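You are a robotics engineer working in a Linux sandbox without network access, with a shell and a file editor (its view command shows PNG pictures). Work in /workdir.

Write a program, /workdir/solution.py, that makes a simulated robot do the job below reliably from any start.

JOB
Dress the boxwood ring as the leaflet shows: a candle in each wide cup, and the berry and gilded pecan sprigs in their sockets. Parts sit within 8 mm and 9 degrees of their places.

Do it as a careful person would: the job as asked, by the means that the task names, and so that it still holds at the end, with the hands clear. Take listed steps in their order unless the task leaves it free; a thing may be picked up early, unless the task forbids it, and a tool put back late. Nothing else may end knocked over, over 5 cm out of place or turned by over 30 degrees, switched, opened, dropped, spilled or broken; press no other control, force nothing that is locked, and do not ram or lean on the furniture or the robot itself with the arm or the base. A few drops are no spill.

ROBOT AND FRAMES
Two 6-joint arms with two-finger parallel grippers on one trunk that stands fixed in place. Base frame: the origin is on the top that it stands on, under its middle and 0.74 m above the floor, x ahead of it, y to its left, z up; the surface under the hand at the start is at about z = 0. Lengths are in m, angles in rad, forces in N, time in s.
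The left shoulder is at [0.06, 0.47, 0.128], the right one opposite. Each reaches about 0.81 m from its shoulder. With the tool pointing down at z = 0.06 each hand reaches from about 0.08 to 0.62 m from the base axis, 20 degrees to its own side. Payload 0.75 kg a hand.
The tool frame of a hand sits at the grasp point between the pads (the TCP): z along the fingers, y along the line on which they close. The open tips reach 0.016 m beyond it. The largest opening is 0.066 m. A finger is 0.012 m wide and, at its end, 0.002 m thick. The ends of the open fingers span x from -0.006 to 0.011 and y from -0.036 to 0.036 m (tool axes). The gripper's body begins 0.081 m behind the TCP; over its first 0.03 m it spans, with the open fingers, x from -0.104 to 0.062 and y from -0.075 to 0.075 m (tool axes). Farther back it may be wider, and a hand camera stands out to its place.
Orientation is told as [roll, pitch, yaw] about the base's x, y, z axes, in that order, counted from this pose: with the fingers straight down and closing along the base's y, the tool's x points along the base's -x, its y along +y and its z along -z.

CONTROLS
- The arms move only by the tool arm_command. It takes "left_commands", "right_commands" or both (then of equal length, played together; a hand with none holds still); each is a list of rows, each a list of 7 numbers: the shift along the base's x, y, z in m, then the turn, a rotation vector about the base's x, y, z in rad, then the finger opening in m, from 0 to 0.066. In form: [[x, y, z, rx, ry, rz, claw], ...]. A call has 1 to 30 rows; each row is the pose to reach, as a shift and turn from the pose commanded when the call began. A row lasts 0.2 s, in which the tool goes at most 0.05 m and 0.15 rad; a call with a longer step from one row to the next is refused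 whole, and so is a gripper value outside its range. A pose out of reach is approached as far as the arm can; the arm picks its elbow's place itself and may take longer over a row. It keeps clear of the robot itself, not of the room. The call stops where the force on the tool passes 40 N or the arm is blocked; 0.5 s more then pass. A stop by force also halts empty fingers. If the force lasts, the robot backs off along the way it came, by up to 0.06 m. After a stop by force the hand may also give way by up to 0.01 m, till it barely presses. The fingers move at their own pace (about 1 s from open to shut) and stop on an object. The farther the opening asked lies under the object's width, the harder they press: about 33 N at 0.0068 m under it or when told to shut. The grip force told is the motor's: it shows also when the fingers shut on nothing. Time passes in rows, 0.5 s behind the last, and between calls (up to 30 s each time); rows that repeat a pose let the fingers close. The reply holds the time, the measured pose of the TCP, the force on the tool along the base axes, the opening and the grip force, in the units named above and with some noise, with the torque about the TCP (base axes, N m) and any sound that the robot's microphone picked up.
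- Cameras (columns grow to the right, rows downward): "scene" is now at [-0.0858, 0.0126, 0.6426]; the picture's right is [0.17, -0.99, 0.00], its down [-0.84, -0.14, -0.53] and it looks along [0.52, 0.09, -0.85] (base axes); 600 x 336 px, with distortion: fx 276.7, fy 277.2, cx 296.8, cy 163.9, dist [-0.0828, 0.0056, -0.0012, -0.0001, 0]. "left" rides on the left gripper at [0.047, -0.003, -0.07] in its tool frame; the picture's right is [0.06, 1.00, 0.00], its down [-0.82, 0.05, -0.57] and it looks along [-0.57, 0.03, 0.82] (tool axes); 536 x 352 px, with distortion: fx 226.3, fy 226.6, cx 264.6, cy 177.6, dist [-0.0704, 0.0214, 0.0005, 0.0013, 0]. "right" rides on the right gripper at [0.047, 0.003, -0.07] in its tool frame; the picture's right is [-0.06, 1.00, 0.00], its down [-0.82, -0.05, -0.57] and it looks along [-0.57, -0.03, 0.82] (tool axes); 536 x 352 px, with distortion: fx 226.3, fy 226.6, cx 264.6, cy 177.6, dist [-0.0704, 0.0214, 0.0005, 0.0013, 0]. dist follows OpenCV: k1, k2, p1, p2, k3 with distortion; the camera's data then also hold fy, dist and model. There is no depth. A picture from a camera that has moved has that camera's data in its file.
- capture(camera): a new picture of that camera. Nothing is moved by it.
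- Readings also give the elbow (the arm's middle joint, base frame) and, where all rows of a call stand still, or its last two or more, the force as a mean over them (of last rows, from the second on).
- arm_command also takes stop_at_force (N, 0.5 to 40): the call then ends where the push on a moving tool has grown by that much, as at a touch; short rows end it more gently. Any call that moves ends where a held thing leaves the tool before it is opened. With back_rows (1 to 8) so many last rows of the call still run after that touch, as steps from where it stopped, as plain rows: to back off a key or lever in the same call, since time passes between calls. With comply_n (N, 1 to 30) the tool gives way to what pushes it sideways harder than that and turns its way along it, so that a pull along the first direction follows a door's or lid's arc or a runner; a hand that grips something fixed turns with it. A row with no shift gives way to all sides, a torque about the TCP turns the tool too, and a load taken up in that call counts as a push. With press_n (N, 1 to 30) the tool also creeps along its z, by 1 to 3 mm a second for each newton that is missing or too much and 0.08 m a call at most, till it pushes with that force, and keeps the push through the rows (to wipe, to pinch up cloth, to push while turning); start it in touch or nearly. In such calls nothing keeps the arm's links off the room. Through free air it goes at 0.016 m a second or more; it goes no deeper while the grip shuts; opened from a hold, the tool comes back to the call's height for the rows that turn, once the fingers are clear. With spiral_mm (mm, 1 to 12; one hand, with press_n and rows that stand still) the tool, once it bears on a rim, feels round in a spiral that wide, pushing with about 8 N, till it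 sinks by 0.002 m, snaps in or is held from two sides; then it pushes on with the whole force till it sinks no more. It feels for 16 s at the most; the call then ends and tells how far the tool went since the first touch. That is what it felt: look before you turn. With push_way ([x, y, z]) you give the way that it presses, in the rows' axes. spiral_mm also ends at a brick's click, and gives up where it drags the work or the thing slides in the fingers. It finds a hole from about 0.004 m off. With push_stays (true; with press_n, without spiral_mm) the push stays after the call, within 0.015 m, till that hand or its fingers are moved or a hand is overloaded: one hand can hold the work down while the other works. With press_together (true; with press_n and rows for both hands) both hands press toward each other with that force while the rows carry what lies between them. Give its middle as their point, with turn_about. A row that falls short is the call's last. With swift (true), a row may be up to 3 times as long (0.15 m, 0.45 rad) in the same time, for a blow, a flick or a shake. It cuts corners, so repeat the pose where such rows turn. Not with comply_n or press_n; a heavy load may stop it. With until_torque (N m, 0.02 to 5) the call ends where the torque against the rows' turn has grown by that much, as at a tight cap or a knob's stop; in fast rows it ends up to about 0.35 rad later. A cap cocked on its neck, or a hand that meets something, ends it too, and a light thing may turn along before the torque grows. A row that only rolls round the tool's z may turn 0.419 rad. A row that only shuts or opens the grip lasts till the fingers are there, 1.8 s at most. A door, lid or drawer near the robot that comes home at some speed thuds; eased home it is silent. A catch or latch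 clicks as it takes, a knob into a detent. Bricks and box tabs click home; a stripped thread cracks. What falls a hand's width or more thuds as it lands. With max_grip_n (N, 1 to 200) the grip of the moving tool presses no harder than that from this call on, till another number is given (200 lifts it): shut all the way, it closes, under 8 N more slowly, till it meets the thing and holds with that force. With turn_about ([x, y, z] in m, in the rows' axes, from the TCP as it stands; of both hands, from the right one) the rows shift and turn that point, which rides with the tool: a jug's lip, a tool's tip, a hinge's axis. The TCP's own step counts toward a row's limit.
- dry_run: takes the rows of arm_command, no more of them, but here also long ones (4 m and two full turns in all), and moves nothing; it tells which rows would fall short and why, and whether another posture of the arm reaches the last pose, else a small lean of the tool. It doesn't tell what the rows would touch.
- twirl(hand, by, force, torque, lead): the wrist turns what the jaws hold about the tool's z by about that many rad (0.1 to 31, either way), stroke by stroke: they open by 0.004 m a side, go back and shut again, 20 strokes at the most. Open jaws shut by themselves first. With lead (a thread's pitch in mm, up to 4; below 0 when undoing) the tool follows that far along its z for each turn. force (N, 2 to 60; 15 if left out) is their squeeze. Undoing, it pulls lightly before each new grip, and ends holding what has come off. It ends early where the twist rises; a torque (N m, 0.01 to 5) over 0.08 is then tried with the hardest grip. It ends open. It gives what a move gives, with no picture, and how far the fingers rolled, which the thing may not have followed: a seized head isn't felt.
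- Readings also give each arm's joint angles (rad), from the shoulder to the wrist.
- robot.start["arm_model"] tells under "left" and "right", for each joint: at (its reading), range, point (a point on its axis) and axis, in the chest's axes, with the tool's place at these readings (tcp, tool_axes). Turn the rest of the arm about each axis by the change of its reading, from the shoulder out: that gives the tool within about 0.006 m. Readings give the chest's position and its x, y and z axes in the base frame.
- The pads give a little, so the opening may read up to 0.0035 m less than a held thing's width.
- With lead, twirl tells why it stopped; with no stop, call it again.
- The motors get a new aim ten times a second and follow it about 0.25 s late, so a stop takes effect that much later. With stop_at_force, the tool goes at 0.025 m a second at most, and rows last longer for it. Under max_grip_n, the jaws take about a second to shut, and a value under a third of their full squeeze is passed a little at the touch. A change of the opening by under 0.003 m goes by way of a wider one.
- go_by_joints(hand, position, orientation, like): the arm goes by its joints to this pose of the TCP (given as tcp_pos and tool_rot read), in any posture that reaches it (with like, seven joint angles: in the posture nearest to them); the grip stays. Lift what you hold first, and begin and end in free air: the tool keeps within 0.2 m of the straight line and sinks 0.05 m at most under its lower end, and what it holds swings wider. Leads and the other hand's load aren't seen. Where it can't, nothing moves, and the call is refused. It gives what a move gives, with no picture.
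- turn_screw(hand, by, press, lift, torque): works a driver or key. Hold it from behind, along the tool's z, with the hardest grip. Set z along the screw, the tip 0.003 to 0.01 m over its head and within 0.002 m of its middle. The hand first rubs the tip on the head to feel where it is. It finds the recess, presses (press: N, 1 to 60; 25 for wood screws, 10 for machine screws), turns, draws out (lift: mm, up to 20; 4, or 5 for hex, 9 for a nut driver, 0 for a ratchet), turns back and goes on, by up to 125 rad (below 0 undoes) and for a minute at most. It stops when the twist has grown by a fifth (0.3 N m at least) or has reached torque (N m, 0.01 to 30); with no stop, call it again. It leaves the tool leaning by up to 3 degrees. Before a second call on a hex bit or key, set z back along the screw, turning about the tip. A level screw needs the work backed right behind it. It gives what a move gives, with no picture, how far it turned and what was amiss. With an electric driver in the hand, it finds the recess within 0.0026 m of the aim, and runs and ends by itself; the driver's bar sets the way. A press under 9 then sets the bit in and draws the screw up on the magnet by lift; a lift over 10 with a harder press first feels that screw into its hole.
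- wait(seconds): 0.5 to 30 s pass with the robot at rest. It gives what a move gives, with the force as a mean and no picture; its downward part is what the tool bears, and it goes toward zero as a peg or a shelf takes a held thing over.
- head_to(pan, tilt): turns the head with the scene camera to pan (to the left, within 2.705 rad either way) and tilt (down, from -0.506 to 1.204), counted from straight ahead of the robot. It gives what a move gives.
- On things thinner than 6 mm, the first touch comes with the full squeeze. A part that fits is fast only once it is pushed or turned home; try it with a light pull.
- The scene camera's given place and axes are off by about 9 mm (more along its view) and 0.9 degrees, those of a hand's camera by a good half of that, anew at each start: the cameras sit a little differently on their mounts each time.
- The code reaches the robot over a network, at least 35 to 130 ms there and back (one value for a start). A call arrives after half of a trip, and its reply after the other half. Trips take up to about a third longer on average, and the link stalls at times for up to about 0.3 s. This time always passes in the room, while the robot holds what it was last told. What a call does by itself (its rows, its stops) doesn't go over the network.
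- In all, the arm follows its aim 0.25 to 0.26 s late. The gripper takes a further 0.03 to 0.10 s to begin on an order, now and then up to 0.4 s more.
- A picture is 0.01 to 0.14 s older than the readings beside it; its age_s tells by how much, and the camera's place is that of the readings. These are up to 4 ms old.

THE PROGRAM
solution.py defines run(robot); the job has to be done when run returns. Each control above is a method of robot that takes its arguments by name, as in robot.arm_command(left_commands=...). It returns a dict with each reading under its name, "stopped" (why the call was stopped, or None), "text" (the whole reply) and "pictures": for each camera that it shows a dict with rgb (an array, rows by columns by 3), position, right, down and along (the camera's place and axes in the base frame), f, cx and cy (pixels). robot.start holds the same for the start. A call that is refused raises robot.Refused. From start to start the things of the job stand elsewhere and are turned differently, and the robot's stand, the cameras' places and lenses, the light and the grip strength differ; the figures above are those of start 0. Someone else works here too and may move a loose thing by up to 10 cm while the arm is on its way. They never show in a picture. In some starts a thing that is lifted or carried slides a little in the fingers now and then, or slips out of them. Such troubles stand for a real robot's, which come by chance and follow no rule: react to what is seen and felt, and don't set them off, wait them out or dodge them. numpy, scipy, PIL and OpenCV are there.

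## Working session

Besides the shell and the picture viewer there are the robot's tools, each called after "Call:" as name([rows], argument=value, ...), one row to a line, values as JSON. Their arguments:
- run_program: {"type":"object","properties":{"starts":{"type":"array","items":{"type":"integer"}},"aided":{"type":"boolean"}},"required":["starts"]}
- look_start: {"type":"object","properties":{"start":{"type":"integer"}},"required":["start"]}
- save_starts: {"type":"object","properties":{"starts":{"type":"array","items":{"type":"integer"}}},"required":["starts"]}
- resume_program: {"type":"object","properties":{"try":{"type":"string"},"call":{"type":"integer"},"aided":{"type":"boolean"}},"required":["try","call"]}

Start 0 reads:
time_s: 0.0
left_tcp_pos: [0.3511, 0.0284, 0.2137]
left_tool_rot: [0.021, 0.014, -0.007]
left_ft_force: [0.9, 0.1, -1.5]
left_wrist_torque: [-0.03, -0.05, 0.0]
left_width: 0.0659
left_gripper_force: 0.1
left_joint angles: [0.988, 0.853, 0.0, 0.257, 0.002, 2.058, 0.979]
left_elbow: [0.206, 0.2491, 0.28]
right_tcp_pos: [0.3327, -0.2536, 0.2806]
right_tool_rot: [-0.012, 0.016, 0.004]
right_ft_force: [-0.4, -0.7, -0.3]
right_wrist_torque: [0.0, -0.02, -0.03]
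right_width: 0.0659
right_gripper_force: 0.1
right_joint angles: [0.67, -0.009, 0.0, 1.407, 0.0, 1.766, 0.667]
right_elbow: [0.1051, -0.4349, 0.429]
chest position: [0.0001, -0.0001, 0.128]
chest axes: [[1.0, 0.0004, 0.0], [-0.0004, 1.0, 0.0], [0.0, 0.0, 1.0]]
head pan, tilt: [0.169, 1.018]
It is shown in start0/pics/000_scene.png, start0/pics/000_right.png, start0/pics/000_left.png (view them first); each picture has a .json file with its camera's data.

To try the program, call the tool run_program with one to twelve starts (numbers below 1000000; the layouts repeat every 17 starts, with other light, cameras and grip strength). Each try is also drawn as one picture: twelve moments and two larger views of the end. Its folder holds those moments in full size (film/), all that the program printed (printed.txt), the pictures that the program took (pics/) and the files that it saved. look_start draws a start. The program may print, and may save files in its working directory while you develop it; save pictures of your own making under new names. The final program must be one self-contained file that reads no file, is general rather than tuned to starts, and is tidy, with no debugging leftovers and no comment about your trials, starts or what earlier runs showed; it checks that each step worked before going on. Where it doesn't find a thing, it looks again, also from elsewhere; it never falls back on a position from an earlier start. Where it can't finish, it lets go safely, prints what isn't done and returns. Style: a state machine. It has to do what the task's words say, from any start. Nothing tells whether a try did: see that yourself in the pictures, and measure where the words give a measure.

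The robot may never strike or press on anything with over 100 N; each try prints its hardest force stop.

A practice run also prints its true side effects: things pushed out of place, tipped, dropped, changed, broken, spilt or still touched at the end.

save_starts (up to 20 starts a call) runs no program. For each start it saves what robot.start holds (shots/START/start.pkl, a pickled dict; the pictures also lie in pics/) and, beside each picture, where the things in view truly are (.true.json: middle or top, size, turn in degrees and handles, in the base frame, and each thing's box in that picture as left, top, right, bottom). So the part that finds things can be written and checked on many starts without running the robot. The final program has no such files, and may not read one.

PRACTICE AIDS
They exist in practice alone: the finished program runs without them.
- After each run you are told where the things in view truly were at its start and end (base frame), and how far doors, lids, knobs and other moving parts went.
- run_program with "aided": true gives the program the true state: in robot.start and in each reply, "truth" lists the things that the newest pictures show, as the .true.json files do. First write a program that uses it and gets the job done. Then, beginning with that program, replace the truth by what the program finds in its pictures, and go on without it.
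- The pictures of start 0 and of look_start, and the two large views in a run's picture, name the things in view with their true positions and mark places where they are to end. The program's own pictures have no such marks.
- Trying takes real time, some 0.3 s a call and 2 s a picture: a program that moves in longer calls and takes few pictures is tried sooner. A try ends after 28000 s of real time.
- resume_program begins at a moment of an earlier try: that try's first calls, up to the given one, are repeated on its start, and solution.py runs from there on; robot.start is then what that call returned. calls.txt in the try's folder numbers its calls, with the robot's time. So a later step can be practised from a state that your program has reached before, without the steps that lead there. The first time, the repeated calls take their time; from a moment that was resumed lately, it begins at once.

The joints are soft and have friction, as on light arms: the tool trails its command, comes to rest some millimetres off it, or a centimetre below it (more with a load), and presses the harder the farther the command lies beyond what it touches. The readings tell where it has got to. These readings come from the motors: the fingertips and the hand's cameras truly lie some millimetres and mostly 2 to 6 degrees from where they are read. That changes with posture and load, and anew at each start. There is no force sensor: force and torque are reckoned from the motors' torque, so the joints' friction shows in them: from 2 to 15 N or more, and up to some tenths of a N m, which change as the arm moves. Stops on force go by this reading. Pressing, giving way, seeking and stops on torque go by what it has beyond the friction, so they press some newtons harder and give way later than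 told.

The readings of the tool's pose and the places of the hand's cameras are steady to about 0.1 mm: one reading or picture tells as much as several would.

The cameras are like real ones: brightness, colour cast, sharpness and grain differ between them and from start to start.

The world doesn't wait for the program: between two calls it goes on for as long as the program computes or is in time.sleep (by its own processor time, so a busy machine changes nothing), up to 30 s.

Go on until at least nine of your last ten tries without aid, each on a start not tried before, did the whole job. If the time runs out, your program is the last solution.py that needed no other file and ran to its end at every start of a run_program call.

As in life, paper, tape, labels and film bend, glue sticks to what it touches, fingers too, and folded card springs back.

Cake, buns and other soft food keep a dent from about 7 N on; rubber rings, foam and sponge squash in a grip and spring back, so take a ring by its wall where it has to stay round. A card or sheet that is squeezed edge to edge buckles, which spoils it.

```bash
cd /workdir; ls -laR . | head -50; cat start0/pics/*.json; nproc; free -g; python3 -c "import cv2, scipy, numpy; print(cv2.__version__, scipy.__version__, numpy.__version__)"; python3 --version
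```

```text
.:
total 16
drwxr-xr-x  4 agent agent 4096 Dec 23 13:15 .
drwxr-xr-x 22 root  root  4096 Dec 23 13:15 ..
drwxr-xr-x  2 agent agent 4096 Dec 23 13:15 pics
drwxr-xr-x  3 agent agent 4096 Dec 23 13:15 start0

./pics:
total 8
drwxr-xr-x 2 agent agent 4096 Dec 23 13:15 .
drwxr-xr-x 4 agent agent 4096 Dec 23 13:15 ..

./start0:
total 12
drwxr-xr-x 3 agent agent 4096 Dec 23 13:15 .
drwxr-xr-x 4 agent agent 4096 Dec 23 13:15 ..
drwxr-xr-x 2 agent agent 4096 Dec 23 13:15 pics

./start0/pics:
total 864
drwxr-xr-x 2 agent agent   4096 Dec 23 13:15 .
drwxr-xr-x 3 agent agent   4096 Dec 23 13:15 ..
-rw-r--r-- 1 agent agent    273 Jan  1  1970 000_left.json
-rw-r--r-- 1 agent agent 295146 Jan  1  1970 000_left.png
-rw-r--r-- 1 agent agent    278 Jan  1  1970 000_right.json
-rw-r--r-- 1 agent agent 247324 Jan  1  1970 000_right.png
-rw-r--r-- 1 agent agent    279 Jan  1  1970 000_scene.json
-rw-r--r-- 1 agent agent 311451 Jan  1  1970 000_scene.png
{"position": [0.305, 0.0243, 0.2849], "right": [-0.053, 0.9984, 0.0209], "down": [0.8245, 0.0318, 0.565], "along": [0.5635, 0.0471, -0.8248], "f": 226.3, "cx": 264.6, "cy": 177.6, "fy": 226.6, "dist": [-0.0704, 0.0214, 0.0005, 0.0013, 0], "model": "radial", "age_s": 0.088}{"position": [0.287, -0.2492, 0.3518], "right": [0.0559, 0.9983, -0.0143], "down": [0.8255, -0.0381, 0.5631], "along": [0.5617, -0.0433, -0.8263], "f": 226.3, "cx": 264.6, "cy": 177.6, "fy": 226.6, "dist": [-0.0704, 0.0214, 0.0005, 0.0013, 0], "model": "radial", "age_s": 0.104}{"position": [-0.0858, 0.0126, 0.6426], "right": [0.1686, -0.9857, 0.0], "down": [-0.8387, -0.1434, -0.5254], "along": [0.5179, 0.0886, -0.8509], "f": 276.7, "cx": 296.8, "cy": 163.9, "fy": 277.2, "dist": [-0.0828, 0.0056, -0.0012, -0.0001, 0], "model": "radial", "age_s": 0.092}2
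               total        used        free      shared  buff/cache   available
Mem:               3           0           3           0           0           3
Swap:              0           0           0
4.12.0 1.16.1 2.3.5
Python 3.13.15
```

View /workdir/start0/pics/000_scene.png

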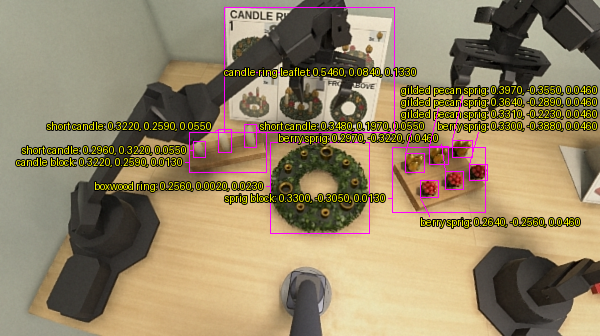

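View /workdir/start0/pics/000_right.png

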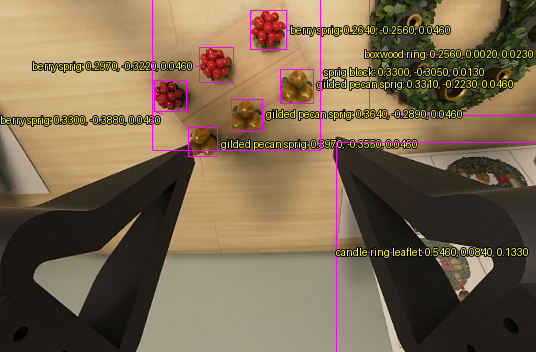

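View /workdir/start0/pics/000_left.png

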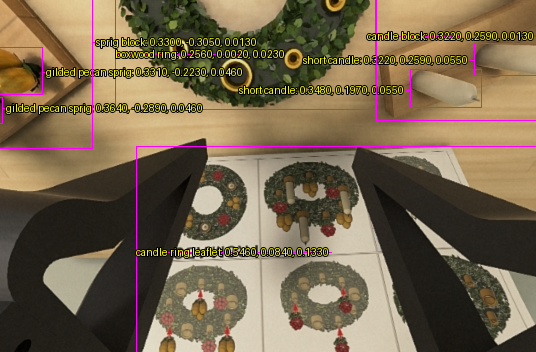

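Call:
save_starts(starts=[0,1,2,3,4,5,6,7,8,9,10,11,12,13,14,15,16])

```text
shots/0: start.pkl, pics/000_scene.true.json, pics/000_right.true.json, pics/000_left.true.json
shots/1: start.pkl, pics/000_scene.true.json, pics/000_right.true.json, pics/000_left.true.json
shots/2: start.pkl, pics/000_scene.true.json, pics/000_right.true.json, pics/000_left.true.json
shots/3: start.pkl, pics/000_scene.true.json, pics/000_right.true.json, pics/000_left.true.json
shots/4: start.pkl, pics/000_scene.true.json, pics/000_right.true.json, pics/000_left.true.json
shots/5: start.pkl, pics/000_scene.true.json, pics/000_right.true.json, pics/000_left.true.json
shots/6: start.pkl, pics/000_scene.true.json, pics/000_right.true.json, pics/000_left.true.json
shots/7: start.pkl, pics/000_scene.true.json, pics/000_right.true.json, pics/000_left.true.json
shots/8: start.pkl, pics/000_scene.true.json, pics/000_right.true.json, pics/000_left.true.json
shots/9: start.pkl, pics/000_scene.true.json, pics/000_right.true.json, pics/000_left.true.json
shots/10: start.pkl, pics/000_scene.true.json, pics/000_right.true.json, pics/000_left.true.json
shots/11: start.pkl, pics/000_scene.true.json, pics/000_right.true.json, pics/000_left.true.json
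shots/12: start.pkl, pics/000_scene.true.json, pics/000_right.true.json, pics/000_left.true.json
shots/13: start.pkl, pics/000_scene.true.json, pics/000_right.true.json, pics/000_left.true.json
shots/14: start.pkl, pics/000_scene.true.json, pics/000_right.true.json, pics/000_left.true.json
shots/15: start.pkl, pics/000_scene.true.json, pics/000_right.true.json, pics/000_left.true.json
shots/16: start.pkl, pics/000_scene.true.json, pics/000_right.true.json, pics/000_left.true.json
```

```bash
cd /workdir; ls shots/0 shots/0/pics; cat shots/0/pics/000_scene.true.json; echo; python3 -c "
import pickle
d=pickle.load(open('shots/0/start.pkl','rb'))
for k,v in d.items():
    if k=='pictures':
        for c,p in v.items(): print(c,{a:(b if a!='rgb' else b.shape) for a,b in p.items()})
    else: print(k,':',v)
"
```

```text
shots/0:
pics
start.pkl

shots/0/pics:
000_left.json
000_left.png
000_left.true.json
000_right.json
000_right.png
000_right.true.json
000_scene.json
000_scene.png
000_scene.true.json
{"time_s": 0.0, "things": [{"name": "boxwood ring", "centre": [0.256, 0.002, 0.023], "size": [0.242, 0.238, 0.046], "yaw": -95.0, "tilt": 0, "foot_top_z": [0.0, 0.046], "box": [270, 142, 369, 233]}, {"name": "berry sprig", "centre": [0.264, -0.256, 0.046], "size": [0.042, 0.042, 0.076], "yaw": -64.0, "tilt": 0, "foot_top_z": [0.008, 0.084], "box": [420, 180, 438, 197]}, {"name": "berry sprig", "centre": [0.297, -0.322, 0.046], "size": [0.042, 0.042, 0.076], "yaw": -64.0, "tilt": 0, "foot_top_z": [0.008, 0.084], "box": [445, 171, 463, 189]}, {"name": "berry sprig", "centre": [0.33, -0.388, 0.046], "size": [0.042, 0.042, 0.076], "yaw": -64.0, "tilt": 0, "foot_top_z": [0.008, 0.084], "box": [469, 164, 487, 180]}, {"name": "gilded pecan sprig", "centre": [0.331, -0.223, 0.046], "size":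 [0.042, 0.042, 0.076], "yaw": -64.0, "tilt": 0, "foot_top_z": [0.008, 0.084], "box": [405, 153, 424, 172]}, {"name": "gilded pecan sprig", "centre": [0.364, -0.289, 0.046], "size": [0.042, 0.042, 0.076], "yaw": -64.0, "tilt": 0, "foot_top_z": [0.008, 0.084], "box": [429, 146, 448, 164]}, {"name": "gilded pecan sprig", "centre": [0.397, -0.355, 0.046], "size": [0.042, 0.042, 0.076], "yaw": -64.0, "tilt": 0, "foot_top_z": [0.008, 0.084], "box": [452, 140, 472, 157]}, {"name": "short candle", "centre": [0.296, 0.322, 0.055], "size": [0.021, 0.021, 0.094], "yaw": -68.0, "tilt": 0, "foot_top_z": [0.008, 0.102], "box": [193, 141, 205, 157]}, {"name": "short candle", "centre": [0.322, 0.259, 0.055], "size": [0.021, 0.021, 0.094], "yaw": -68.0, "tilt": 0, "foot_top_z": [0.008, 0.102], "box": [218, 129, 231, 152]}, {"name": "short candle", "centre": [0.348, 0.197, 0.055], "size": [0.021, 0.021, 0.094], "yaw": -68.0, "tilt": 0, "foot_top_z": [0.008, 0.102], "box": [244, 124, 256, 147]}, {"name": "candle ring leaflet", "centre": [0.546, 0.084, 0.133], "size": [0.42, 0.193, 0.265], "yaw": -88.0, "tilt": 0, "foot_top_z": [0.0, 0.265], "box": [224, 7, 394, 132]}, {"name": "sprig block", "centre": [0.33, -0.305, 0.013], "size": [0.2, 0.13, 0.026], "yaw": -64.0, "tilt": 0, "foot_top_z": [0.0, 0.026], "box": [392, 147, 485, 212]}, {"name": "candle block", "centre": [0.322, 0.259, 0.013], "size": [0.2, 0.07, 0.026], "yaw": -68.0, "tilt": 0, "foot_top_z": [0.0, 0.026], "box": [189, 132, 266, 172]}]}
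stopped : None
text : time_s: 0.0
left_tcp_pos: [0.3511, 0.0284, 0.2137]
left_tool_rot: [0.021, 0.014, -0.007]
left_ft_force: [0.9, 0.1, -1.5]
left_wrist_torque: [-0.03, -0.05, 0.0]
left_width: 0.0659
left_gripper_force: 0.1
left_joint angles: [0.988, 0.853, 0.0, 0.257, 0.002, 2.058, 0.979]
left_elbow: [0.206, 0.2491, 0.28]
right_tcp_pos: [0.3327, -0.2536, 0.2806]
right_tool_rot: [-0.012, 0.016, 0.004]
right_ft_force: [-0.4, -0.7, -0.3]
right_wrist_torque: [0.0, -0.02, -0.03]
right_width: 0.0659
right_gripper_force: 0.1
right_joint angles: [0.67, -0.009, 0.0, 1.407, 0.0, 1.766, 0.667]
right_elbow: [0.1051, -0.4349, 0.429]
chest position: [0.0001, -0.0001, 0.128]
chest axes: [[1.0, 0.0004, 0.0], [-0.0004, 1.0, 0.0], [0.0, 0.0, 1.0]]
head pan, tilt: [0.169, 1.018]
time_s : 0.0
left_tcp_pos : [0.3511, 0.0284, 0.2137]
left_tool_rot : [0.021, 0.014, -0.007]
left_ft_force : [0.9, 0.1, -1.5]
left_wrist_torque : [-0.03, -0.05, 0.0]
left_width : 0.0659
left_gripper_force : 0.1
left_joint angles : [0.988, 0.853, 0.0, 0.257, 0.002, 2.058, 0.979]
left_elbow : [0.206, 0.2491, 0.28]
right_tcp_pos : [0.3327, -0.2536, 0.2806]
right_tool_rot : [-0.012, 0.016, 0.004]
right_ft_force : [-0.4, -0.7, -0.3]
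right_wrist_torque : [0.0, -0.02, -0.03]
right_width : 0.0659
right_gripper_force : 0.1
right_joint angles : [0.67, -0.009, 0.0, 1.407, 0.0, 1.766, 0.667]
right_elbow : [0.1051, -0.4349, 0.429]
chest position : [0.0001, -0.0001, 0.128]
chest axes : [[1.0, 0.0004, 0.0], [-0.0004, 1.0, 0.0], [0.0, 0.0, 1.0]]
head pan, tilt : [0.169, 1.018]
scene {'position': array([-0.0858,  0.0126,  0.6426]), 'right': array([ 0.1686, -0.9857,  0.    ]), 'down': array([-0.8387, -0.1434, -0.5254]), 'along': array([ 0.5179,  0.0886, -0.8509]), 'f': 276.7, 'cx': 296.8, 'cy': 163.9, 'fy': 277.2, 'dist': array([-0.0828,  0.0056, -0.0012, -0.0001,  0.    ]), 'model': 'radial', 'age_s': 0.092, 'rgb': (336, 600, 3)}
right {'position': array([ 0.287 , -0.2492,  0.3518]), 'right': array([ 0.0559,  0.9983, -0.0143]), 'down': array([ 0.8255, -0.0381,  0.5631]), 'along': array([ 0.5617, -0.0433, -0.8263]), 'f': 226.3, 'cx': 264.6, 'cy': 177.6, 'fy': 226.6, 'dist': array([-0.0704,  0.0214,  0.0005,  0.0013,  0.    ]), 'model': 'radial', 'age_s': 0.104, 'rgb': (352, 536, 3)}
left {'position': array([0.305 , 0.0243, 0.2849]), 'right': array([-0.053 ,  0.9984,  0.0209]), 'down': array([0.8245, 0.0318, 0.565 ]), 'along': array([ 0.5635,  0.0471, -0.8248]), 'f': 226.3, 'cx': 264.6, 'cy': 177.6, 'fy': 226.6, 'dist': array([-0.0704,  0.0214,  0.0005,  0.0013,  0.    ]), 'model': 'radial', 'age_s': 0.088, 'rgb': (352, 536, 3)}
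arm_model : {'left': {'at': [0.98768, 0.85434, 0.0, 0.25604, 0.00105, 2.05687, 0.97983], 'range': [[-3.05433, 3.05433], [-1.81514, 1.22173], [0.0, 0.0], [0.03491, 3.10669], [-3.05433, 3.05433], [-1.8326, 2.19911], [-3.05433, 3.05433]], 'point': [[0.06, 0.47, -0.048], [0.06, 0.47, 0.0], [0.06, 0.47, 0.0], [0.2061, 0.2485, 0.1521], [0.3048, 0.0989, 0.241], [0.3541, 0.0241, 0.2854], [0.3525, 0.0263, 0.1807]], 'axis': [[0.0, 0.0, -1.0], [0.8348, 0.5506, 0.0], [0.0, 0.0, 0.0], [0.8348, 0.5506, 0.0], [-0.4933, 0.7478, -0.4443], [0.835, 0.5502, -0.001], [0.015, -0.0209, 0.9997]], 'slides': [False, False, False, False, False, False, False], 'tcp': [0.3512, 0.0283, 0.0858], 'tool_axes': [[-0.9999, 0.0074, 0.0143], [0.0077, 0.9998, 0.0208], [-0.0142, 0.0209, -0.9997]]}, 'right': {'at': [0.6709, -0.00908, 0.0, 1.40621, 0.00052, 1.76575, 0.66724], 'range': [[-3.05433, 3.05433], [-1.81514, 1.22173], [0.0, 0.0], [0.03491, 3.10669], [-3.05433, 3.05433], [-1.8326, 2.19911], [-3.05433, 3.05433]], 'point': [[0.06, -0.47, -0.048], [0.06, -0.47, 0.0], [0.06, -0.47, 0.0], [0.1045, -0.4347, 0.3006], [0.2588, -0.3122, 0.3351], [0.3359, -0.2509, 0.3524], [0.3342, -0.2523, 0.2477]], 'axis': [[0.0, 0.0, 1.0], [-0.6217, 0.7832, 0.0], [0.0, 0.0, 0.0], [-0.6217, 0.7832, 0.0], [0.7714, 0.6124, 0.1728], [-0.6218, 0.7832, 0.0005], [-0.017, -0.0128, -0.9998]], 'slides': [False, False, False, False, False, False, False], 'tcp': [0.3326, -0.2535, 0.1527], 'tool_axes': [[-0.9999, -0.0029, 0.0162], [-0.0031, 0.9999, -0.0128], [-0.0162, -0.0128, -0.9998]]}}
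```

```bash
cd /workdir; mkdir -p v; python3 -c "
import cv2, numpy as np
ims=[cv2.imread(f'shots/{i}/pics/000_scene.png') for i in range(17)]
for i,im in enumerate(ims): cv2.putText(im,str(i),(5,25),0,0.8,(0,0,255),2)
ims.append(ims[0]*0)
cv2.imwrite('v/a.png',np.vstack([np.hstack(ims[r*3:r*3+3]) for r in range(3)]))
cv2.imwrite('v/b.png',np.vstack([np.hstack(ims[9+r*3:9+r*3+3]) for r in range(3)]))
"
```

```text
(no output)
```

View /workdir/v/a.png

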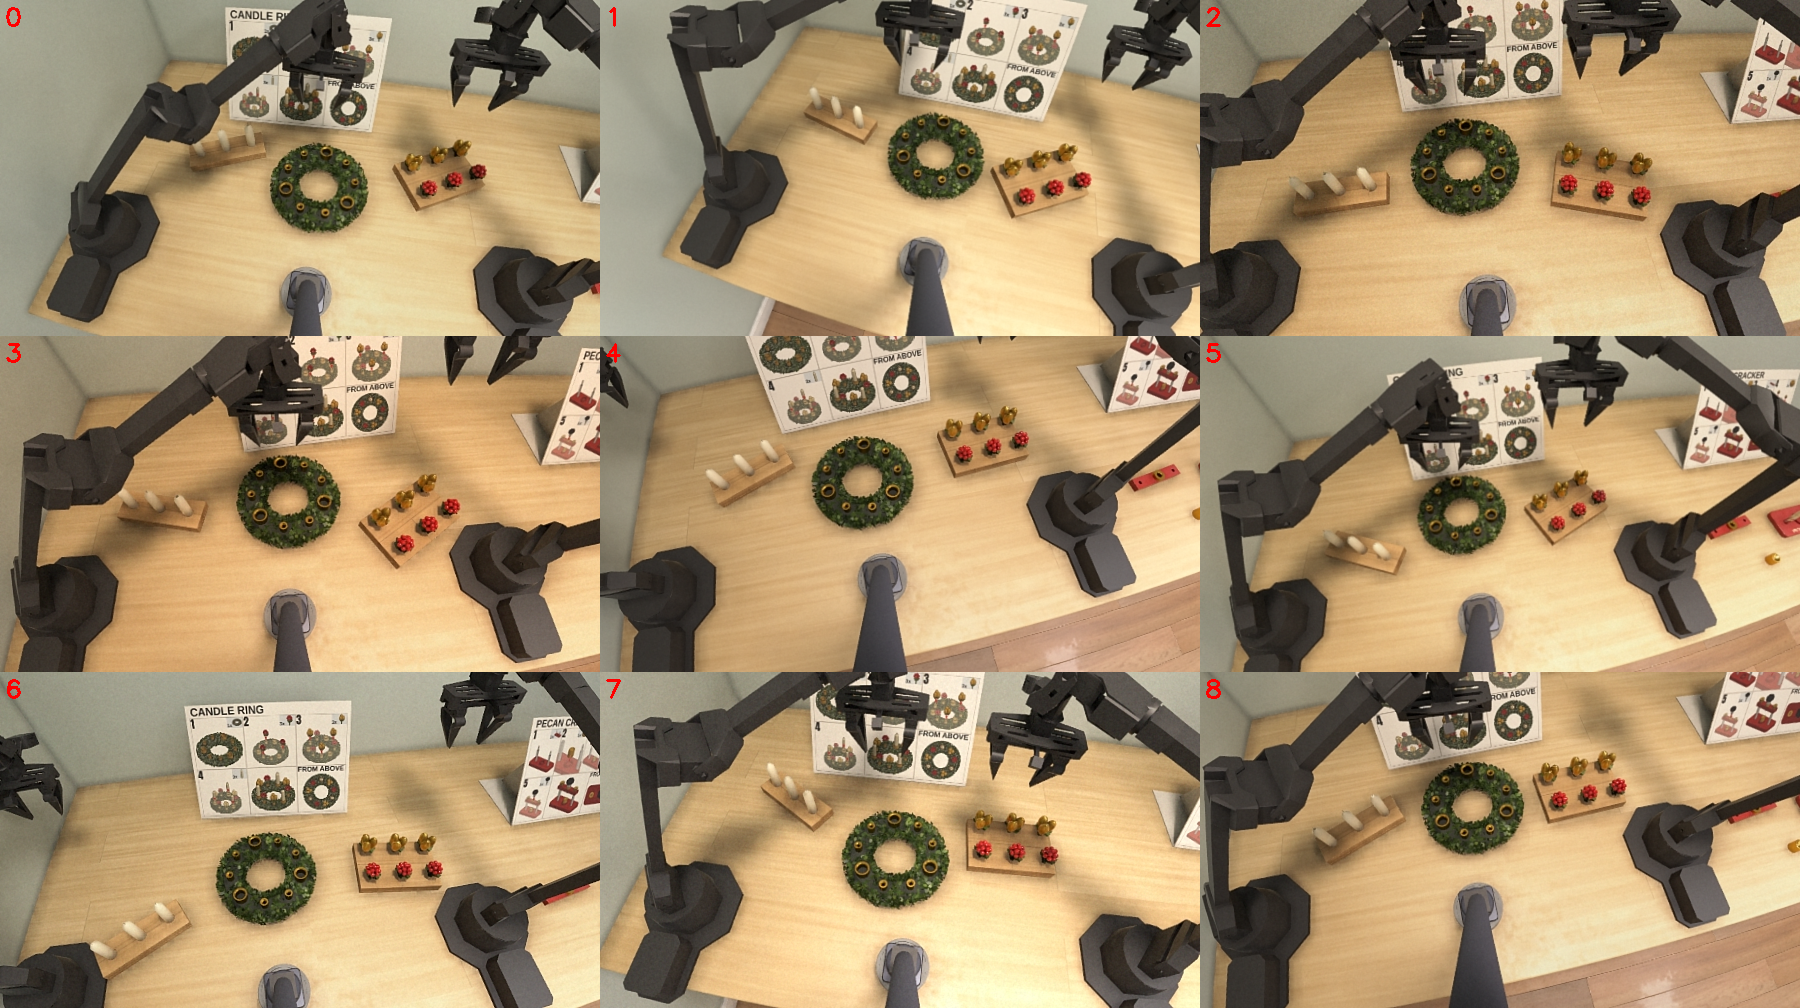

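View /workdir/v/b.png

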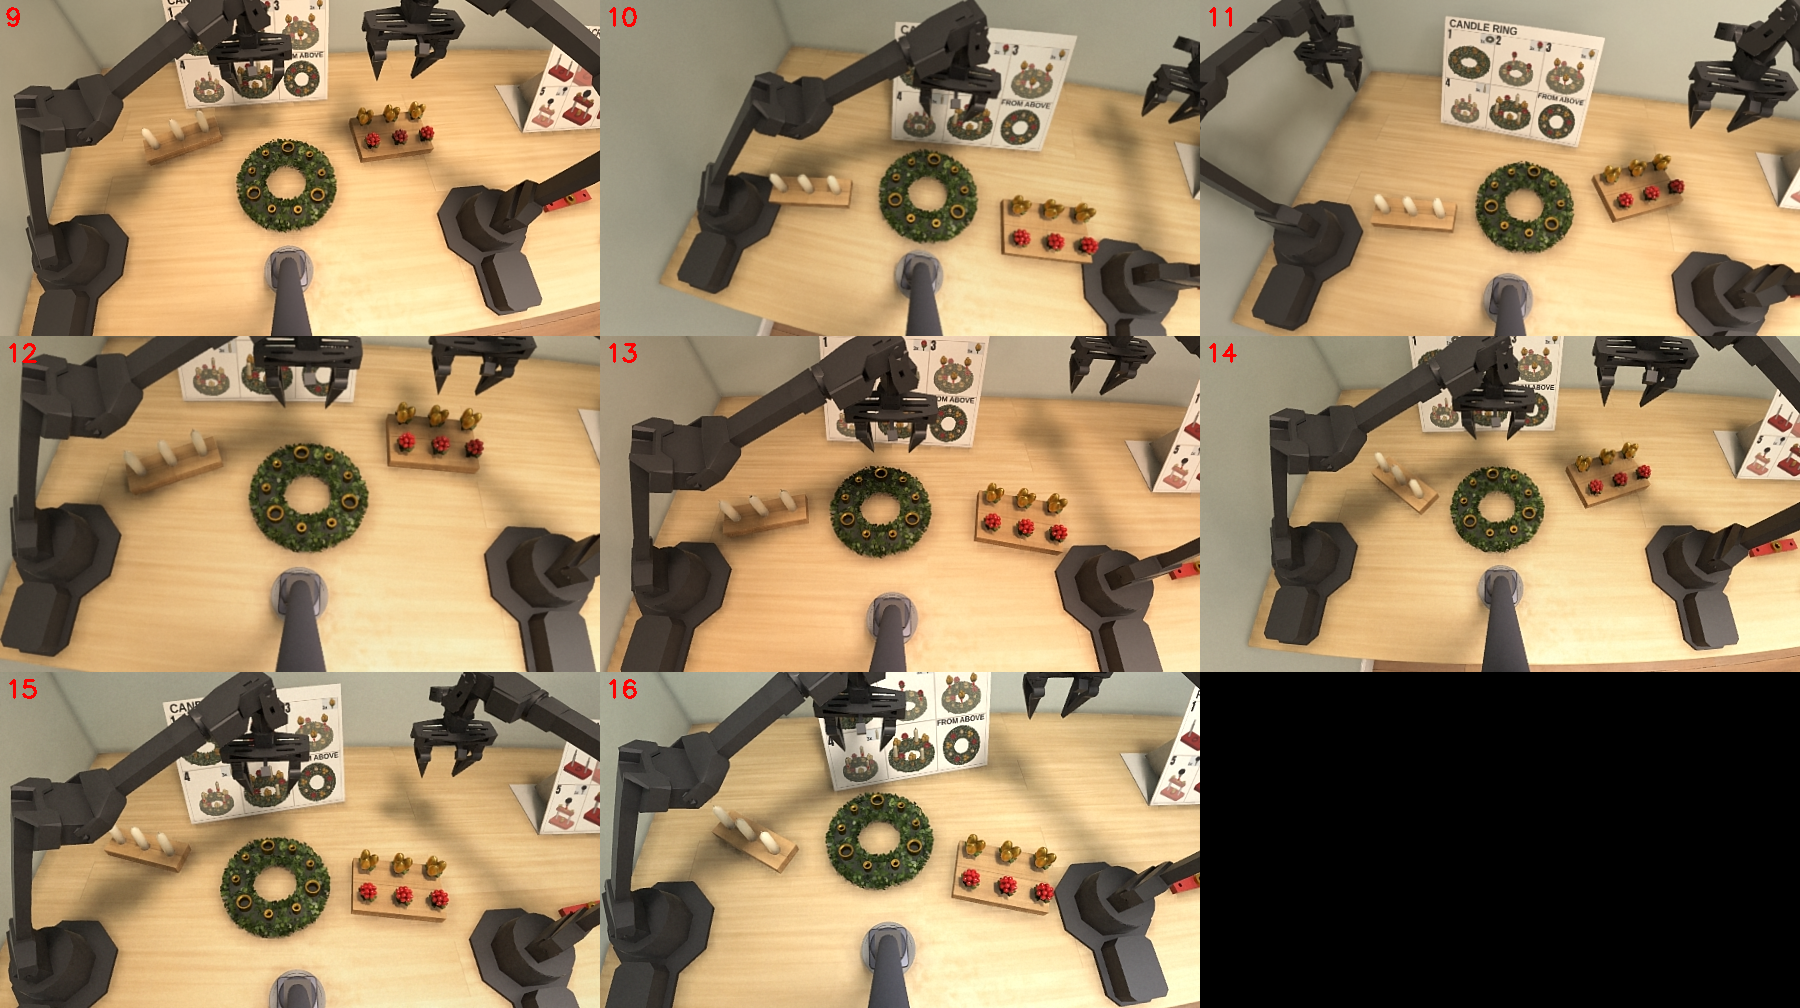

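```bash
cd /workdir; python3 -c "
import json,pickle,numpy as np
for i in range(17):
    t=json.load(open(f'shots/{i}/pics/000_scene.true.json'))['things']
    d=pickle.load(open(f'shots/{i}/start.pkl','rb'))
    print(i,[(a['name'][:9],a['centre'][:2],a['yaw']) for a in t if a['name'] in('boxwood ring','sprig block','candle block','candle ring leaflet')])
    print('    ',d['left_tcp_pos'],d['right_tcp_pos'],d['arm_model']['left']['point'][1],d['arm_model']['right']['point'][1],d['chest position'], d['pictures']['scene']['position'],d['pictures']['scene']['f'],d['pictures']['left']['f'],d['pictures']['right']['f'], set((a['name'],tuple(a['size'])) for a in t if 'sprig' in a['name'] or 'short' in a['name']) if i<2 else '')
"
python3 -c "
import cv2, numpy as np
a=cv2.imread('shots/6/pics/000_scene.png')[25:155,175:360]
b=cv2.imread('shots/11/pics/000_scene.png')[12:150,230:415][:130]
cv2.imwrite('v/a.png',cv2.resize(np.hstack([a,b]),None,fx=5,fy=5,interpolation=cv2.INTER_CUBIC))
"
```

```text
0 [('boxwood r', [0.256, 0.002], -95.0), ('candle ri', [0.546, 0.084], -88.0), ('sprig blo', [0.33, -0.305], -64.0), ('candle bl', [0.322, 0.259], -68.0)]
     [0.3511, 0.0284, 0.2137] [0.3327, -0.2536, 0.2806] [0.06, 0.47, 0.0] [0.06, -0.47, 0.0] [0.0001, -0.0001, 0.128] [-0.0858  0.0126  0.6426] 276.7 226.3 226.3 {('gilded pecan sprig', (0.042, 0.042, 0.076)), ('short candle', (0.021, 0.021, 0.094)), ('berry sprig', (0.042, 0.042, 0.076)), ('sprig block', (0.2, 0.13, 0.026))}
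1 [('boxwood r', [0.269, 0.028], -91.0), ('sprig blo', [0.257, -0.235], -60.0), ('candle ri', [0.549, -0.035], -89.0), ('candle bl', [0.315, 0.306], -104.0)]
     [0.3368, 0.1058, 0.2437] [0.4342, -0.3279, 0.2164] [0.06, 0.47, 0.0] [0.06, -0.47, 0.0] [0.0, 0.0002, 0.128] [-0.0926  0.0195  0.6378] 274.6 226.3 226.3 {('gilded pecan sprig', (0.042, 0.042, 0.076)), ('short candle', (0.021, 0.021, 0.094)), ('berry sprig', (0.042, 0.042, 0.076)), ('sprig block', (0.2, 0.13, 0.026))}
2 [('boxwood r', [0.306, 0.026], -95.0), ('candle ri', [0.589, -0.024], -88.0), ('sprig blo', [0.224, -0.264], -106.0), ('candle bl', [0.255, 0.298], -86.0)]
     [0.3494, 0.0441, 0.2137] [0.2827, -0.2128, 0.3036] [0.06, 0.47, 0.0] [0.06, -0.47, 0.0] [0.0001, 0.0001, 0.128] [-0.0862 -0.0069  0.6415] 322.7 226.3 226.3 
3 [('boxwood r', [0.268, -0.017], -81.0), ('candle ri', [0.536, -0.112], -85.0), ('sprig blo', [0.184, -0.292], -60.0), ('candle bl', [0.259, 0.283], -103.0)]
     [0.2878, 0.0026, 0.2137] [0.28, -0.3119, 0.3466] [0.06, 0.47, 0.0] [0.06, -0.47, 0.0] [0.0001, 0.0002, 0.128] [-0.0885 -0.0072  0.6394] 298.4 226.3 226.3 
4 [('boxwood r', [0.241, 0.004], -102.0), ('sprig blo', [0.278, -0.312], -86.0), ('candle bl', [0.317, 0.274], -68.0), ('candle ri', [0.542, -0.007], -87.0)]
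     [0.395, 0.4692, 0.2477] [0.3832, -0.3154, 0.255] [0.06, 0.47, 0.0] [0.06, -0.47, 0.0] [0.0002, -0.0001, 0.1281] [-0.0976 -0.0121  0.6325] 284.6 226.3 226.3 
5 [('boxwood r', [0.282, 0.012], -87.0), ('candle ri', [0.528, -0.059], -88.0), ('sprig blo', [0.243, -0.278], -68.0), ('candle bl', [0.208, 0.275], -113.0)]
     [0.2865, 0.0212, 0.2142] [0.2749, -0.2232, 0.3126] [0.06, 0.47, 0.0] [0.06, -0.47, 0.0] [0.0002, 0.0001, 0.1281] [-0.0855 -0.0133  0.6431] 259.1 226.3 226.3 
6 [('boxwood r', [0.27, 0.007], -77.0), ('sprig blo', [0.242, -0.317], -98.0), ('candle bl', [0.154, 0.293], -61.0)]
     [0.3945, 0.4686, 0.2021] [0.3375, -0.4118, 0.3207] [0.06, 0.47, 0.0] [0.06, -0.47, 0.0] [0.0001, -0.0, 0.1279] [-0.0809 -0.0134  0.648 ] 294.5 226.3 226.3 
7 [('boxwood r', [0.239, 0.045], -80.0), ('sprig blo', [0.3, -0.219], -88.0), ('candle ri', [0.573, 0.098], -89.0), ('candle bl', [0.366, 0.322], -121.0)]
     [0.343, 0.0824, 0.2517] [0.3117, -0.1664, 0.2534] [0.06, 0.47, 0.0] [0.06, -0.47, 0.0] [0.0001, 0.0002, 0.1279] [-0.0857  0.0101  0.6424] 314.6 226.3 226.3 
8 [('boxwood r', [0.244, -0.029], -92.0), ('candle ri', [0.503, -0.038], -88.0), ('sprig blo', [0.236, -0.295], -87.0), ('candle bl', [0.236, 0.241], -67.0)]
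     [0.2873, -0.0004, 0.2133] [0.3336, -0.3966, 0.2971] [0.06, 0.47, 0.0] [0.06, -0.47, 0.0] [0.0001, -0.0, 0.1281] [-0.0985 -0.0125  0.6318] 292.0 226.3 226.3 
9 [('boxwood r', [0.21, -0.009], -96.0), ('candle ri', [0.575, 0.061], -90.0), ('candle bl', [0.358, 0.263], -71.0), ('sprig blo', [0.33, -0.303], -86.0)]
     [0.3486, 0.0491, 0.2147] [0.2802, -0.2166, 0.2962] [0.06, 0.47, 0.0] [0.06, -0.47, 0.0] [0.0001, 0.0, 0.128] [-0.089  -0.0061  0.6389] 278.4 226.3 226.3 
10 [('boxwood r', [0.195, 0.009], -91.0), ('candle ri', [0.461, -0.065], -84.0), ('sprig blo', [0.153, -0.276], -87.0), ('candle bl', [0.143, 0.298], -81.0)]
     [0.2878, -0.0011, 0.214] [0.3945, -0.4713, 0.2089] [0.06, 0.47, 0.0] [0.06, -0.47, 0.0] [-0.0, 0.0, 0.128] [-0.0883  0.0149  0.6407] 271.2 226.3 226.3 
11 [('boxwood r', [0.228, -0.014], -100.0), ('sprig blo', [0.313, -0.305], -68.0), ('candle bl', [0.161, 0.251], -86.0)]
     [0.3948, 0.4691, 0.2023] [0.2777, -0.3131, 0.3162] [0.06, 0.47, 0.0] [0.06, -0.47, 0.0] [0.0001, 0.0001, 0.128] [-0.0825  0.0112  0.6459] 285.4 226.3 226.3 
12 [('boxwood r', [0.209, -0.008], -77.0), ('sprig blo', [0.357, -0.285], -92.0), ('candle ri', [0.559, 0.105], -87.0), ('candle bl', [0.264, 0.287], -66.0)]
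     [0.2876, 0.0066, 0.2141] [0.3316, -0.2539, 0.2177] [0.06, 0.47, 0.0] [0.06, -0.47, 0.0] [-0.0001, -0.0001, 0.128] [-0.0939  0.0032  0.6344] 323.2 226.3 226.3 
13 [('boxwood r', [0.256, 0.032], -89.0), ('candle ri', [0.57, -0.018], -93.0), ('sprig blo', [0.223, -0.3], -101.0), ('candle bl', [0.235, 0.311], -78.0)]
     [0.2868, 0.0126, 0.2135] [0.4178, -0.4129, 0.2588] [0.06, 0.47, 0.0] [0.06, -0.47, 0.0] [0.0, 0.0001, 0.1281] [-8.560e-02  6.000e-04  6.417e-01] 283.0 226.3 226.3 
14 [('boxwood r', [0.211, 0.011], -81.0), ('candle ri', [0.578, 0.044], -89.0), ('sprig blo', [0.308, -0.301], -71.0), ('candle bl', [0.278, 0.272], -127.0)]
     [0.2866, 0.0207, 0.2143] [0.2794, -0.217, 0.3184] [0.06, 0.47, 0.0] [0.06, -0.47, 0.0] [-0.0001, -0.0, 0.1279] [-0.0904  0.0014  0.6374] 262.1 226.3 226.3 
15 [('boxwood r', [0.244, 0.041], -78.0), ('candle ri', [0.557, 0.074], -80.0), ('sprig blo', [0.221, -0.231], -98.0), ('candle bl', [0.344, 0.359], -106.0)]
     [0.3495, 0.0486, 0.2145] [0.3882, -0.3053, 0.2167] [0.06, 0.47, 0.0] [0.06, -0.47, 0.0] [-0.0001, -0.0001, 0.1281] [-0.08   -0.0027  0.6478] 306.3 226.3 226.3 
16 [('boxwood r', [0.249, 0.01], -88.0), ('candle ri', [0.527, -0.068], -80.0), ('candle bl', [0.257, 0.301], -121.0), ('sprig blo', [0.14, -0.251], -105.0)]
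     [0.3501, 0.0402, 0.2145] [0.365, -0.3144, 0.2692] [0.06, 0.47, 0.0] [0.06, -0.47, 0.0] [-0.0001, 0.0001, 0.1279] [-0.089  -0.0048  0.6388] 298.2 226.3 226.3 
```

View /workdir/v/a.png

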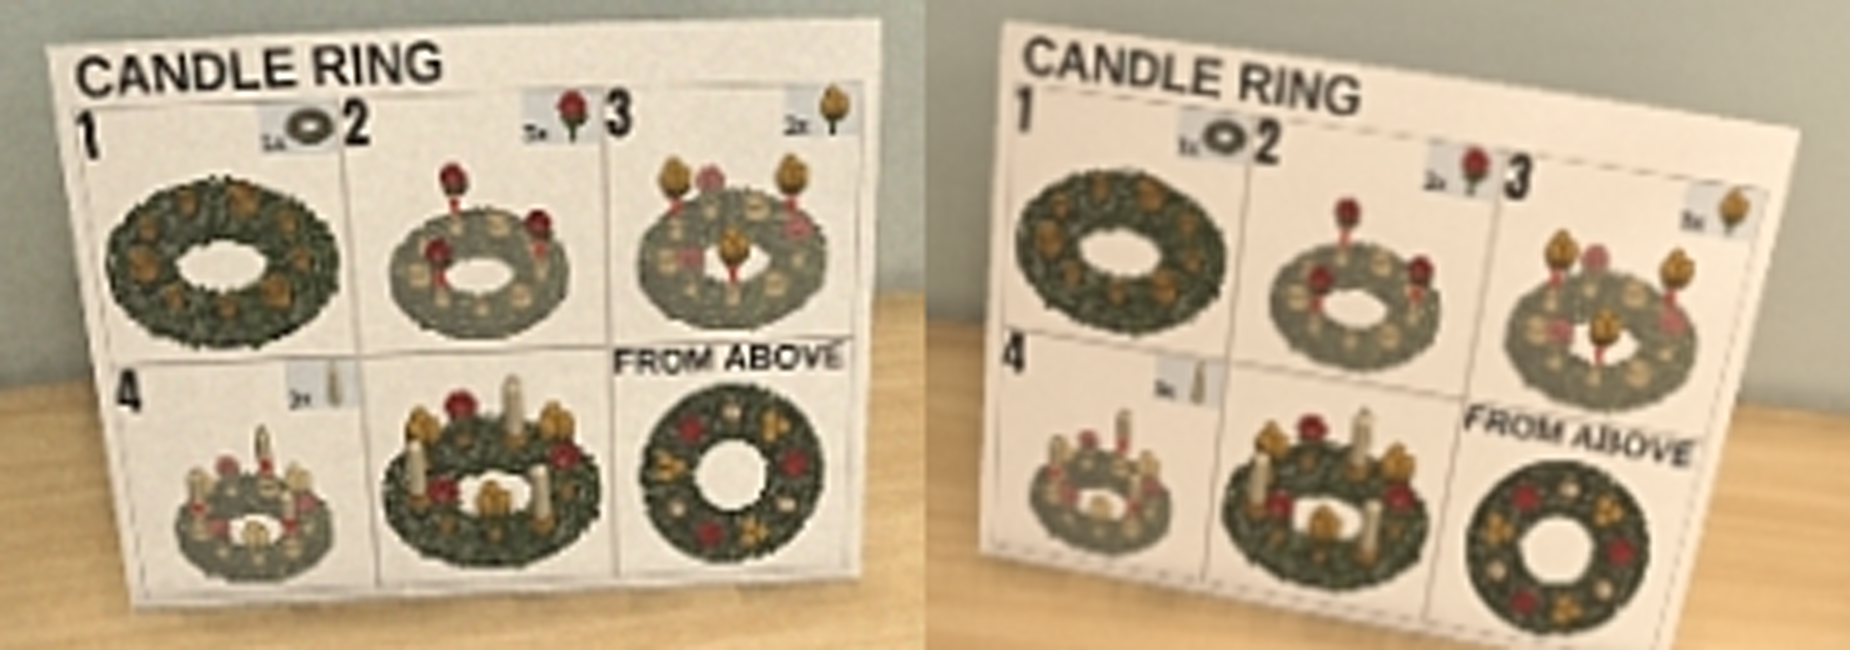

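Call:
look_start(start=6)

```text
time_s: 0.0
left_tcp_pos: [0.3945, 0.4686, 0.2021]
left_tool_rot: [0.002, 0.019, 0.0]
left_ft_force: [0.8, 0.1, 0.2]
left_wrist_torque: [-0.04, -0.07, 0.01]
left_width: 0.066
left_gripper_force: 0.0
left_joint angles: [0.005, -0.065, 0.0, 1.733, -0.002, 1.492, 0.003]
left_elbow: [0.1, 0.47, 0.4311]
right_tcp_pos: [0.3375, -0.4118, 0.3207]
right_tool_rot: [-0.005, 0.016, 0.0]
right_ft_force: [0.3, -0.2, -1.1]
right_wrist_torque: [-0.02, 0.04, -0.02]
right_width: 0.066
right_gripper_force: 0.0
right_joint angles: [0.208, -0.197, 0.0, 1.477, -0.002, 1.881, 0.206]
right_elbow: [0.0602, -0.47, 0.4339]
chest position: [0.0001, -0.0, 0.1279]
chest axes: [[1.0, 0.0004, 0.0], [-0.0004, 1.0, 0.0], [0.0, 0.0, 1.0]]
head pan, tilt: [-0.168, 0.949]
pictures: runs/002_start6/pics/000_scene.png, runs/002_start6/pics/000_right.png, runs/002_start6/pics/000_left.png
```

```bash
cd /workdir; python3 -c "
import cv2, numpy as np
c=[(348,108),(423,94),(333,73),(370,77),(301,46),(321,106),(321,120),(341,88),(313,49),(301,78),(419,128),(356,121),(318,45),(350,87),(332,65),(316,111),(361,73)]
ims=[]
for i,(x,y) in enumerate(c):
    im=cv2.imread(f'shots/{i}/pics/000_scene.png')[y-28:y+28,x-28:x+28]
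    ims.append(cv2.resize(im,None,fx=5,fy=5,interpolation=cv2.INTER_CUBIC))
ims.append(ims[0]*0)
cv2.imwrite('v/a.png',np.vstack([np.hstack(ims[r*6:r*6+6]) for r in range(3)]))
"; ls runs runs/*
```

```text
runs:
002_start6

runs/002_start6:
pics
```

View /workdir/v/a.png

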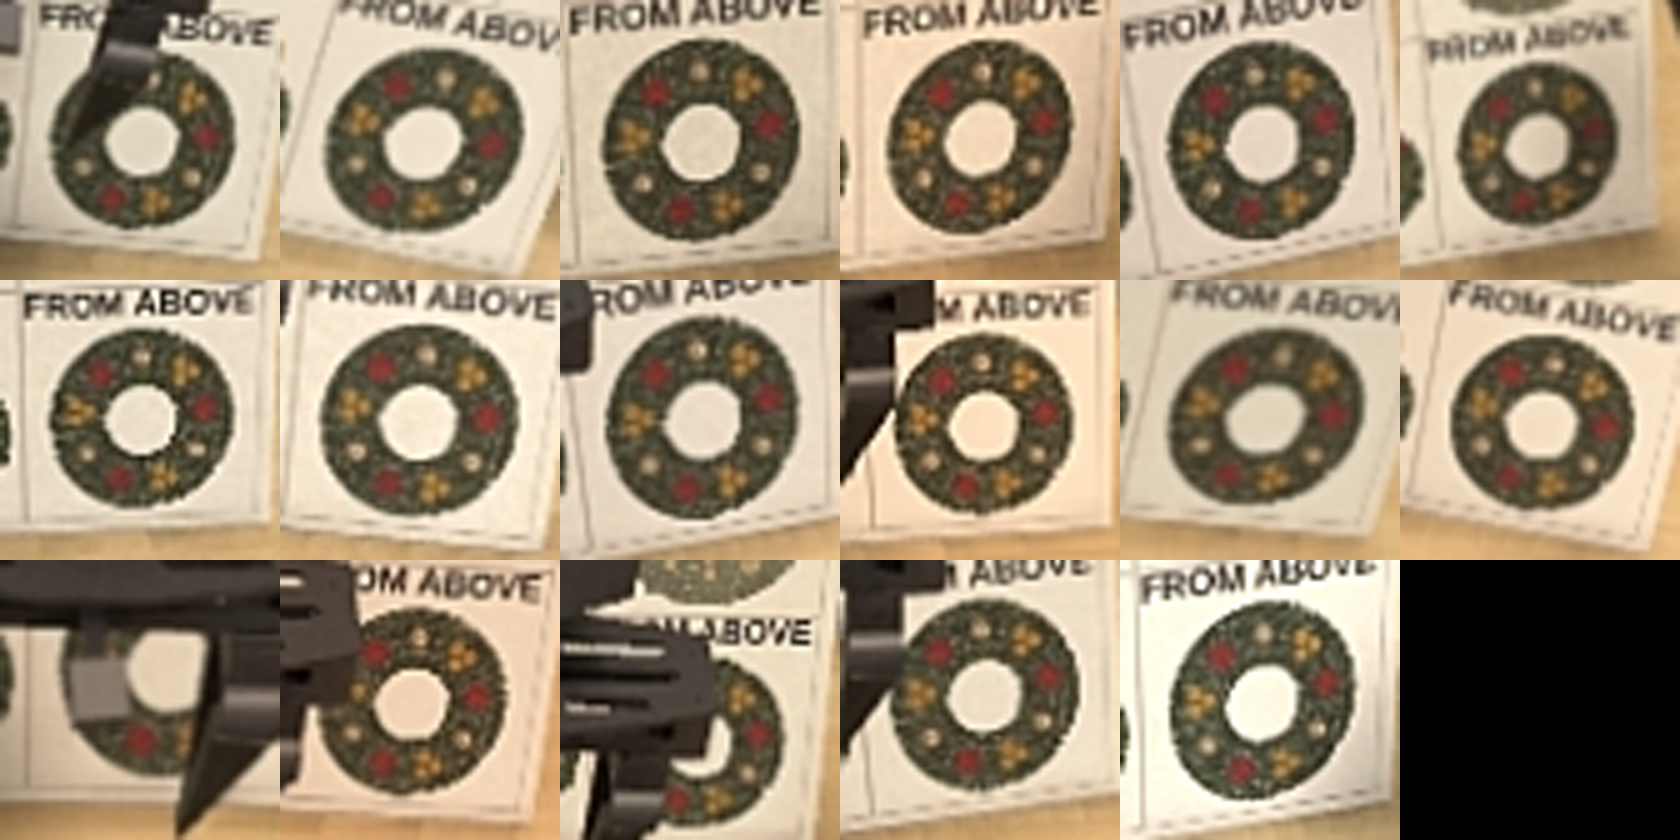

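View /workdir/runs/002_start6/pics/000_scene.png

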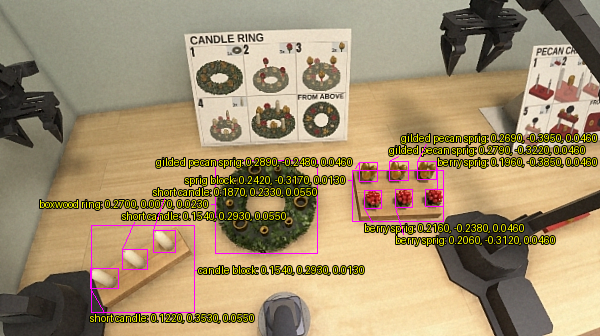

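```bash
cd /workdir; mkdir -p dev; cat > dev/base.py <<'EOF'
import numpy as np, pickle, time
from scipy.spatial.transform import Rotation as Rot
DOWN=np.diag([-1.,1.,-1.])
def rpy(r,p,y): return Rot.from_euler('xyz',[r,p,y]).as_matrix()@DOWN
LOG=[]
class Arm:
    def __init__(s,robot,side):
        s.r=robot; s.side=side; s.last=robot.start
        s.p=s.pos().copy(); s.R=s.rot(); s.w=0.066
    def pos(s): return np.array(s.last[s.side+'_tcp_pos'])
    def rot(s): return rpy(*s.last[s.side+'_tool_rot'])
    def move(s,p=None,R=None,w=None,step=0.03,hold=1,quiet=False,**kw):
        p=s.p if p is None else np.array(p,float); R=s.R if R is None else R; w=s.w if w is None else w
        d=p-s.p; rv=Rot.from_matrix(R@s.R.T).as_rotvec()
        n=int(max(1,np.ceil(np.linalg.norm(d)/step),np.ceil(np.linalg.norm(rv)/0.12)))
        n=min(n,30-hold)
        rows=[[*map(float,d*(i+1)/n),*map(float,rv*(i+1)/n),w] for i in range(n)]
        rows+=[rows[-1]]*hold
        t=time.time()
        s.last=s.r.arm_command(**{s.side+'_commands':rows},**kw)
        s.p=p; s.R=R; s.w=w
        L=s.last
        LOG.append(('move',s.side,p,R,w,{k:v for k,v in L.items() if k!='pictures'}))
        if not quiet: print(s.side,'cmd',p.round(4),'err',((s.pos()-p)*1e3).round(1),np.degrees(Rot.from_matrix(s.rot()@R.T).as_rotvec()).round(1),'F',L[s.side+'_ft_force'],'w',L[s.side+'_width'],L[s.side+'_gripper_force'],L['stopped'],list(L.get('pictures',{})),L['time_s'],round(time.time()-t,1))
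        return s.last
def cap(robot,cam,tag=''):
    t=time.time()
    r=robot.capture(camera=cam); LOG.append(('cap',cam,tag,r)); print('cap',sum(l[0]=='cap' for l in LOG)-1,cam,tag,r['time_s'],round(time.time()-t,1)); return r
def save(): pickle.dump(LOG,open('log.pkl','wb'))
EOF
cat dev/base.py - > solution.py <<'EOF'
def run(robot):
    T=robot.start['truth']; print(T)
    if isinstance(T,dict): T=T['things']
    g=lambda n:[np.array(t['centre']) for t in T if t['name']==n]
    L=Arm(robot,'left'); R=Arm(robot,'right')
    ring=g('boxwood ring')[0]; b=g('berry sprig'); pc=g('gilded pecan sprig'); c=g('short candle')
    b.sort(key=lambda p:-p[1]); pc.sort(key=lambda p:-p[1]); c.sort(key=lambda p:p[1])
    try:
        r=R.move([ring[0],ring[1],0.2],rpy(0,0,0)); print(r['text']); print(r.keys())
        r=cap(robot,'right','ring'); print(r['text']); print(r.keys())
        R.move([ring[0]-0.03,ring[1],0.13],rpy(0,0.3,0)); cap(robot,'right','ring')
        R.move([ring[0]-0.03,ring[1],0.085],rpy(0,0,0)); cap(robot,'right','ring')
        R.move([ring[0]+0.08,ring[1],0.085],rpy(0,0,0)); cap(robot,'right','ring')
        cap(robot,'scene')
        R.move([ring[0],ring[1],0.17])
        R.move([b[0][0],b[0][1],0.17]); cap(robot,'right','berry')
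        R.move([b[0][0],b[0][1],0.115]); cap(robot,'right','berry')
        R.move([pc[0][0],pc[0][1],0.115]); cap(robot,'right','pecan')
        R.move(w=0.03,hold=5); cap(robot,'right','pecan')
        R.move(w=0.0,hold=5); cap(robot,'right','pecan')
        R.move([pc[0][0],pc[0][1],0.2],w=0.066)
        L.move([c[0][0],c[0][1],0.2],rpy(0,0,0)); cap(robot,'left','candle')
        L.move([c[0][0],c[0][1],0.135]); cap(robot,'left','candle')
        cap(robot,'scene')
    finally: save()
EOF
```

```text
(no output)
```

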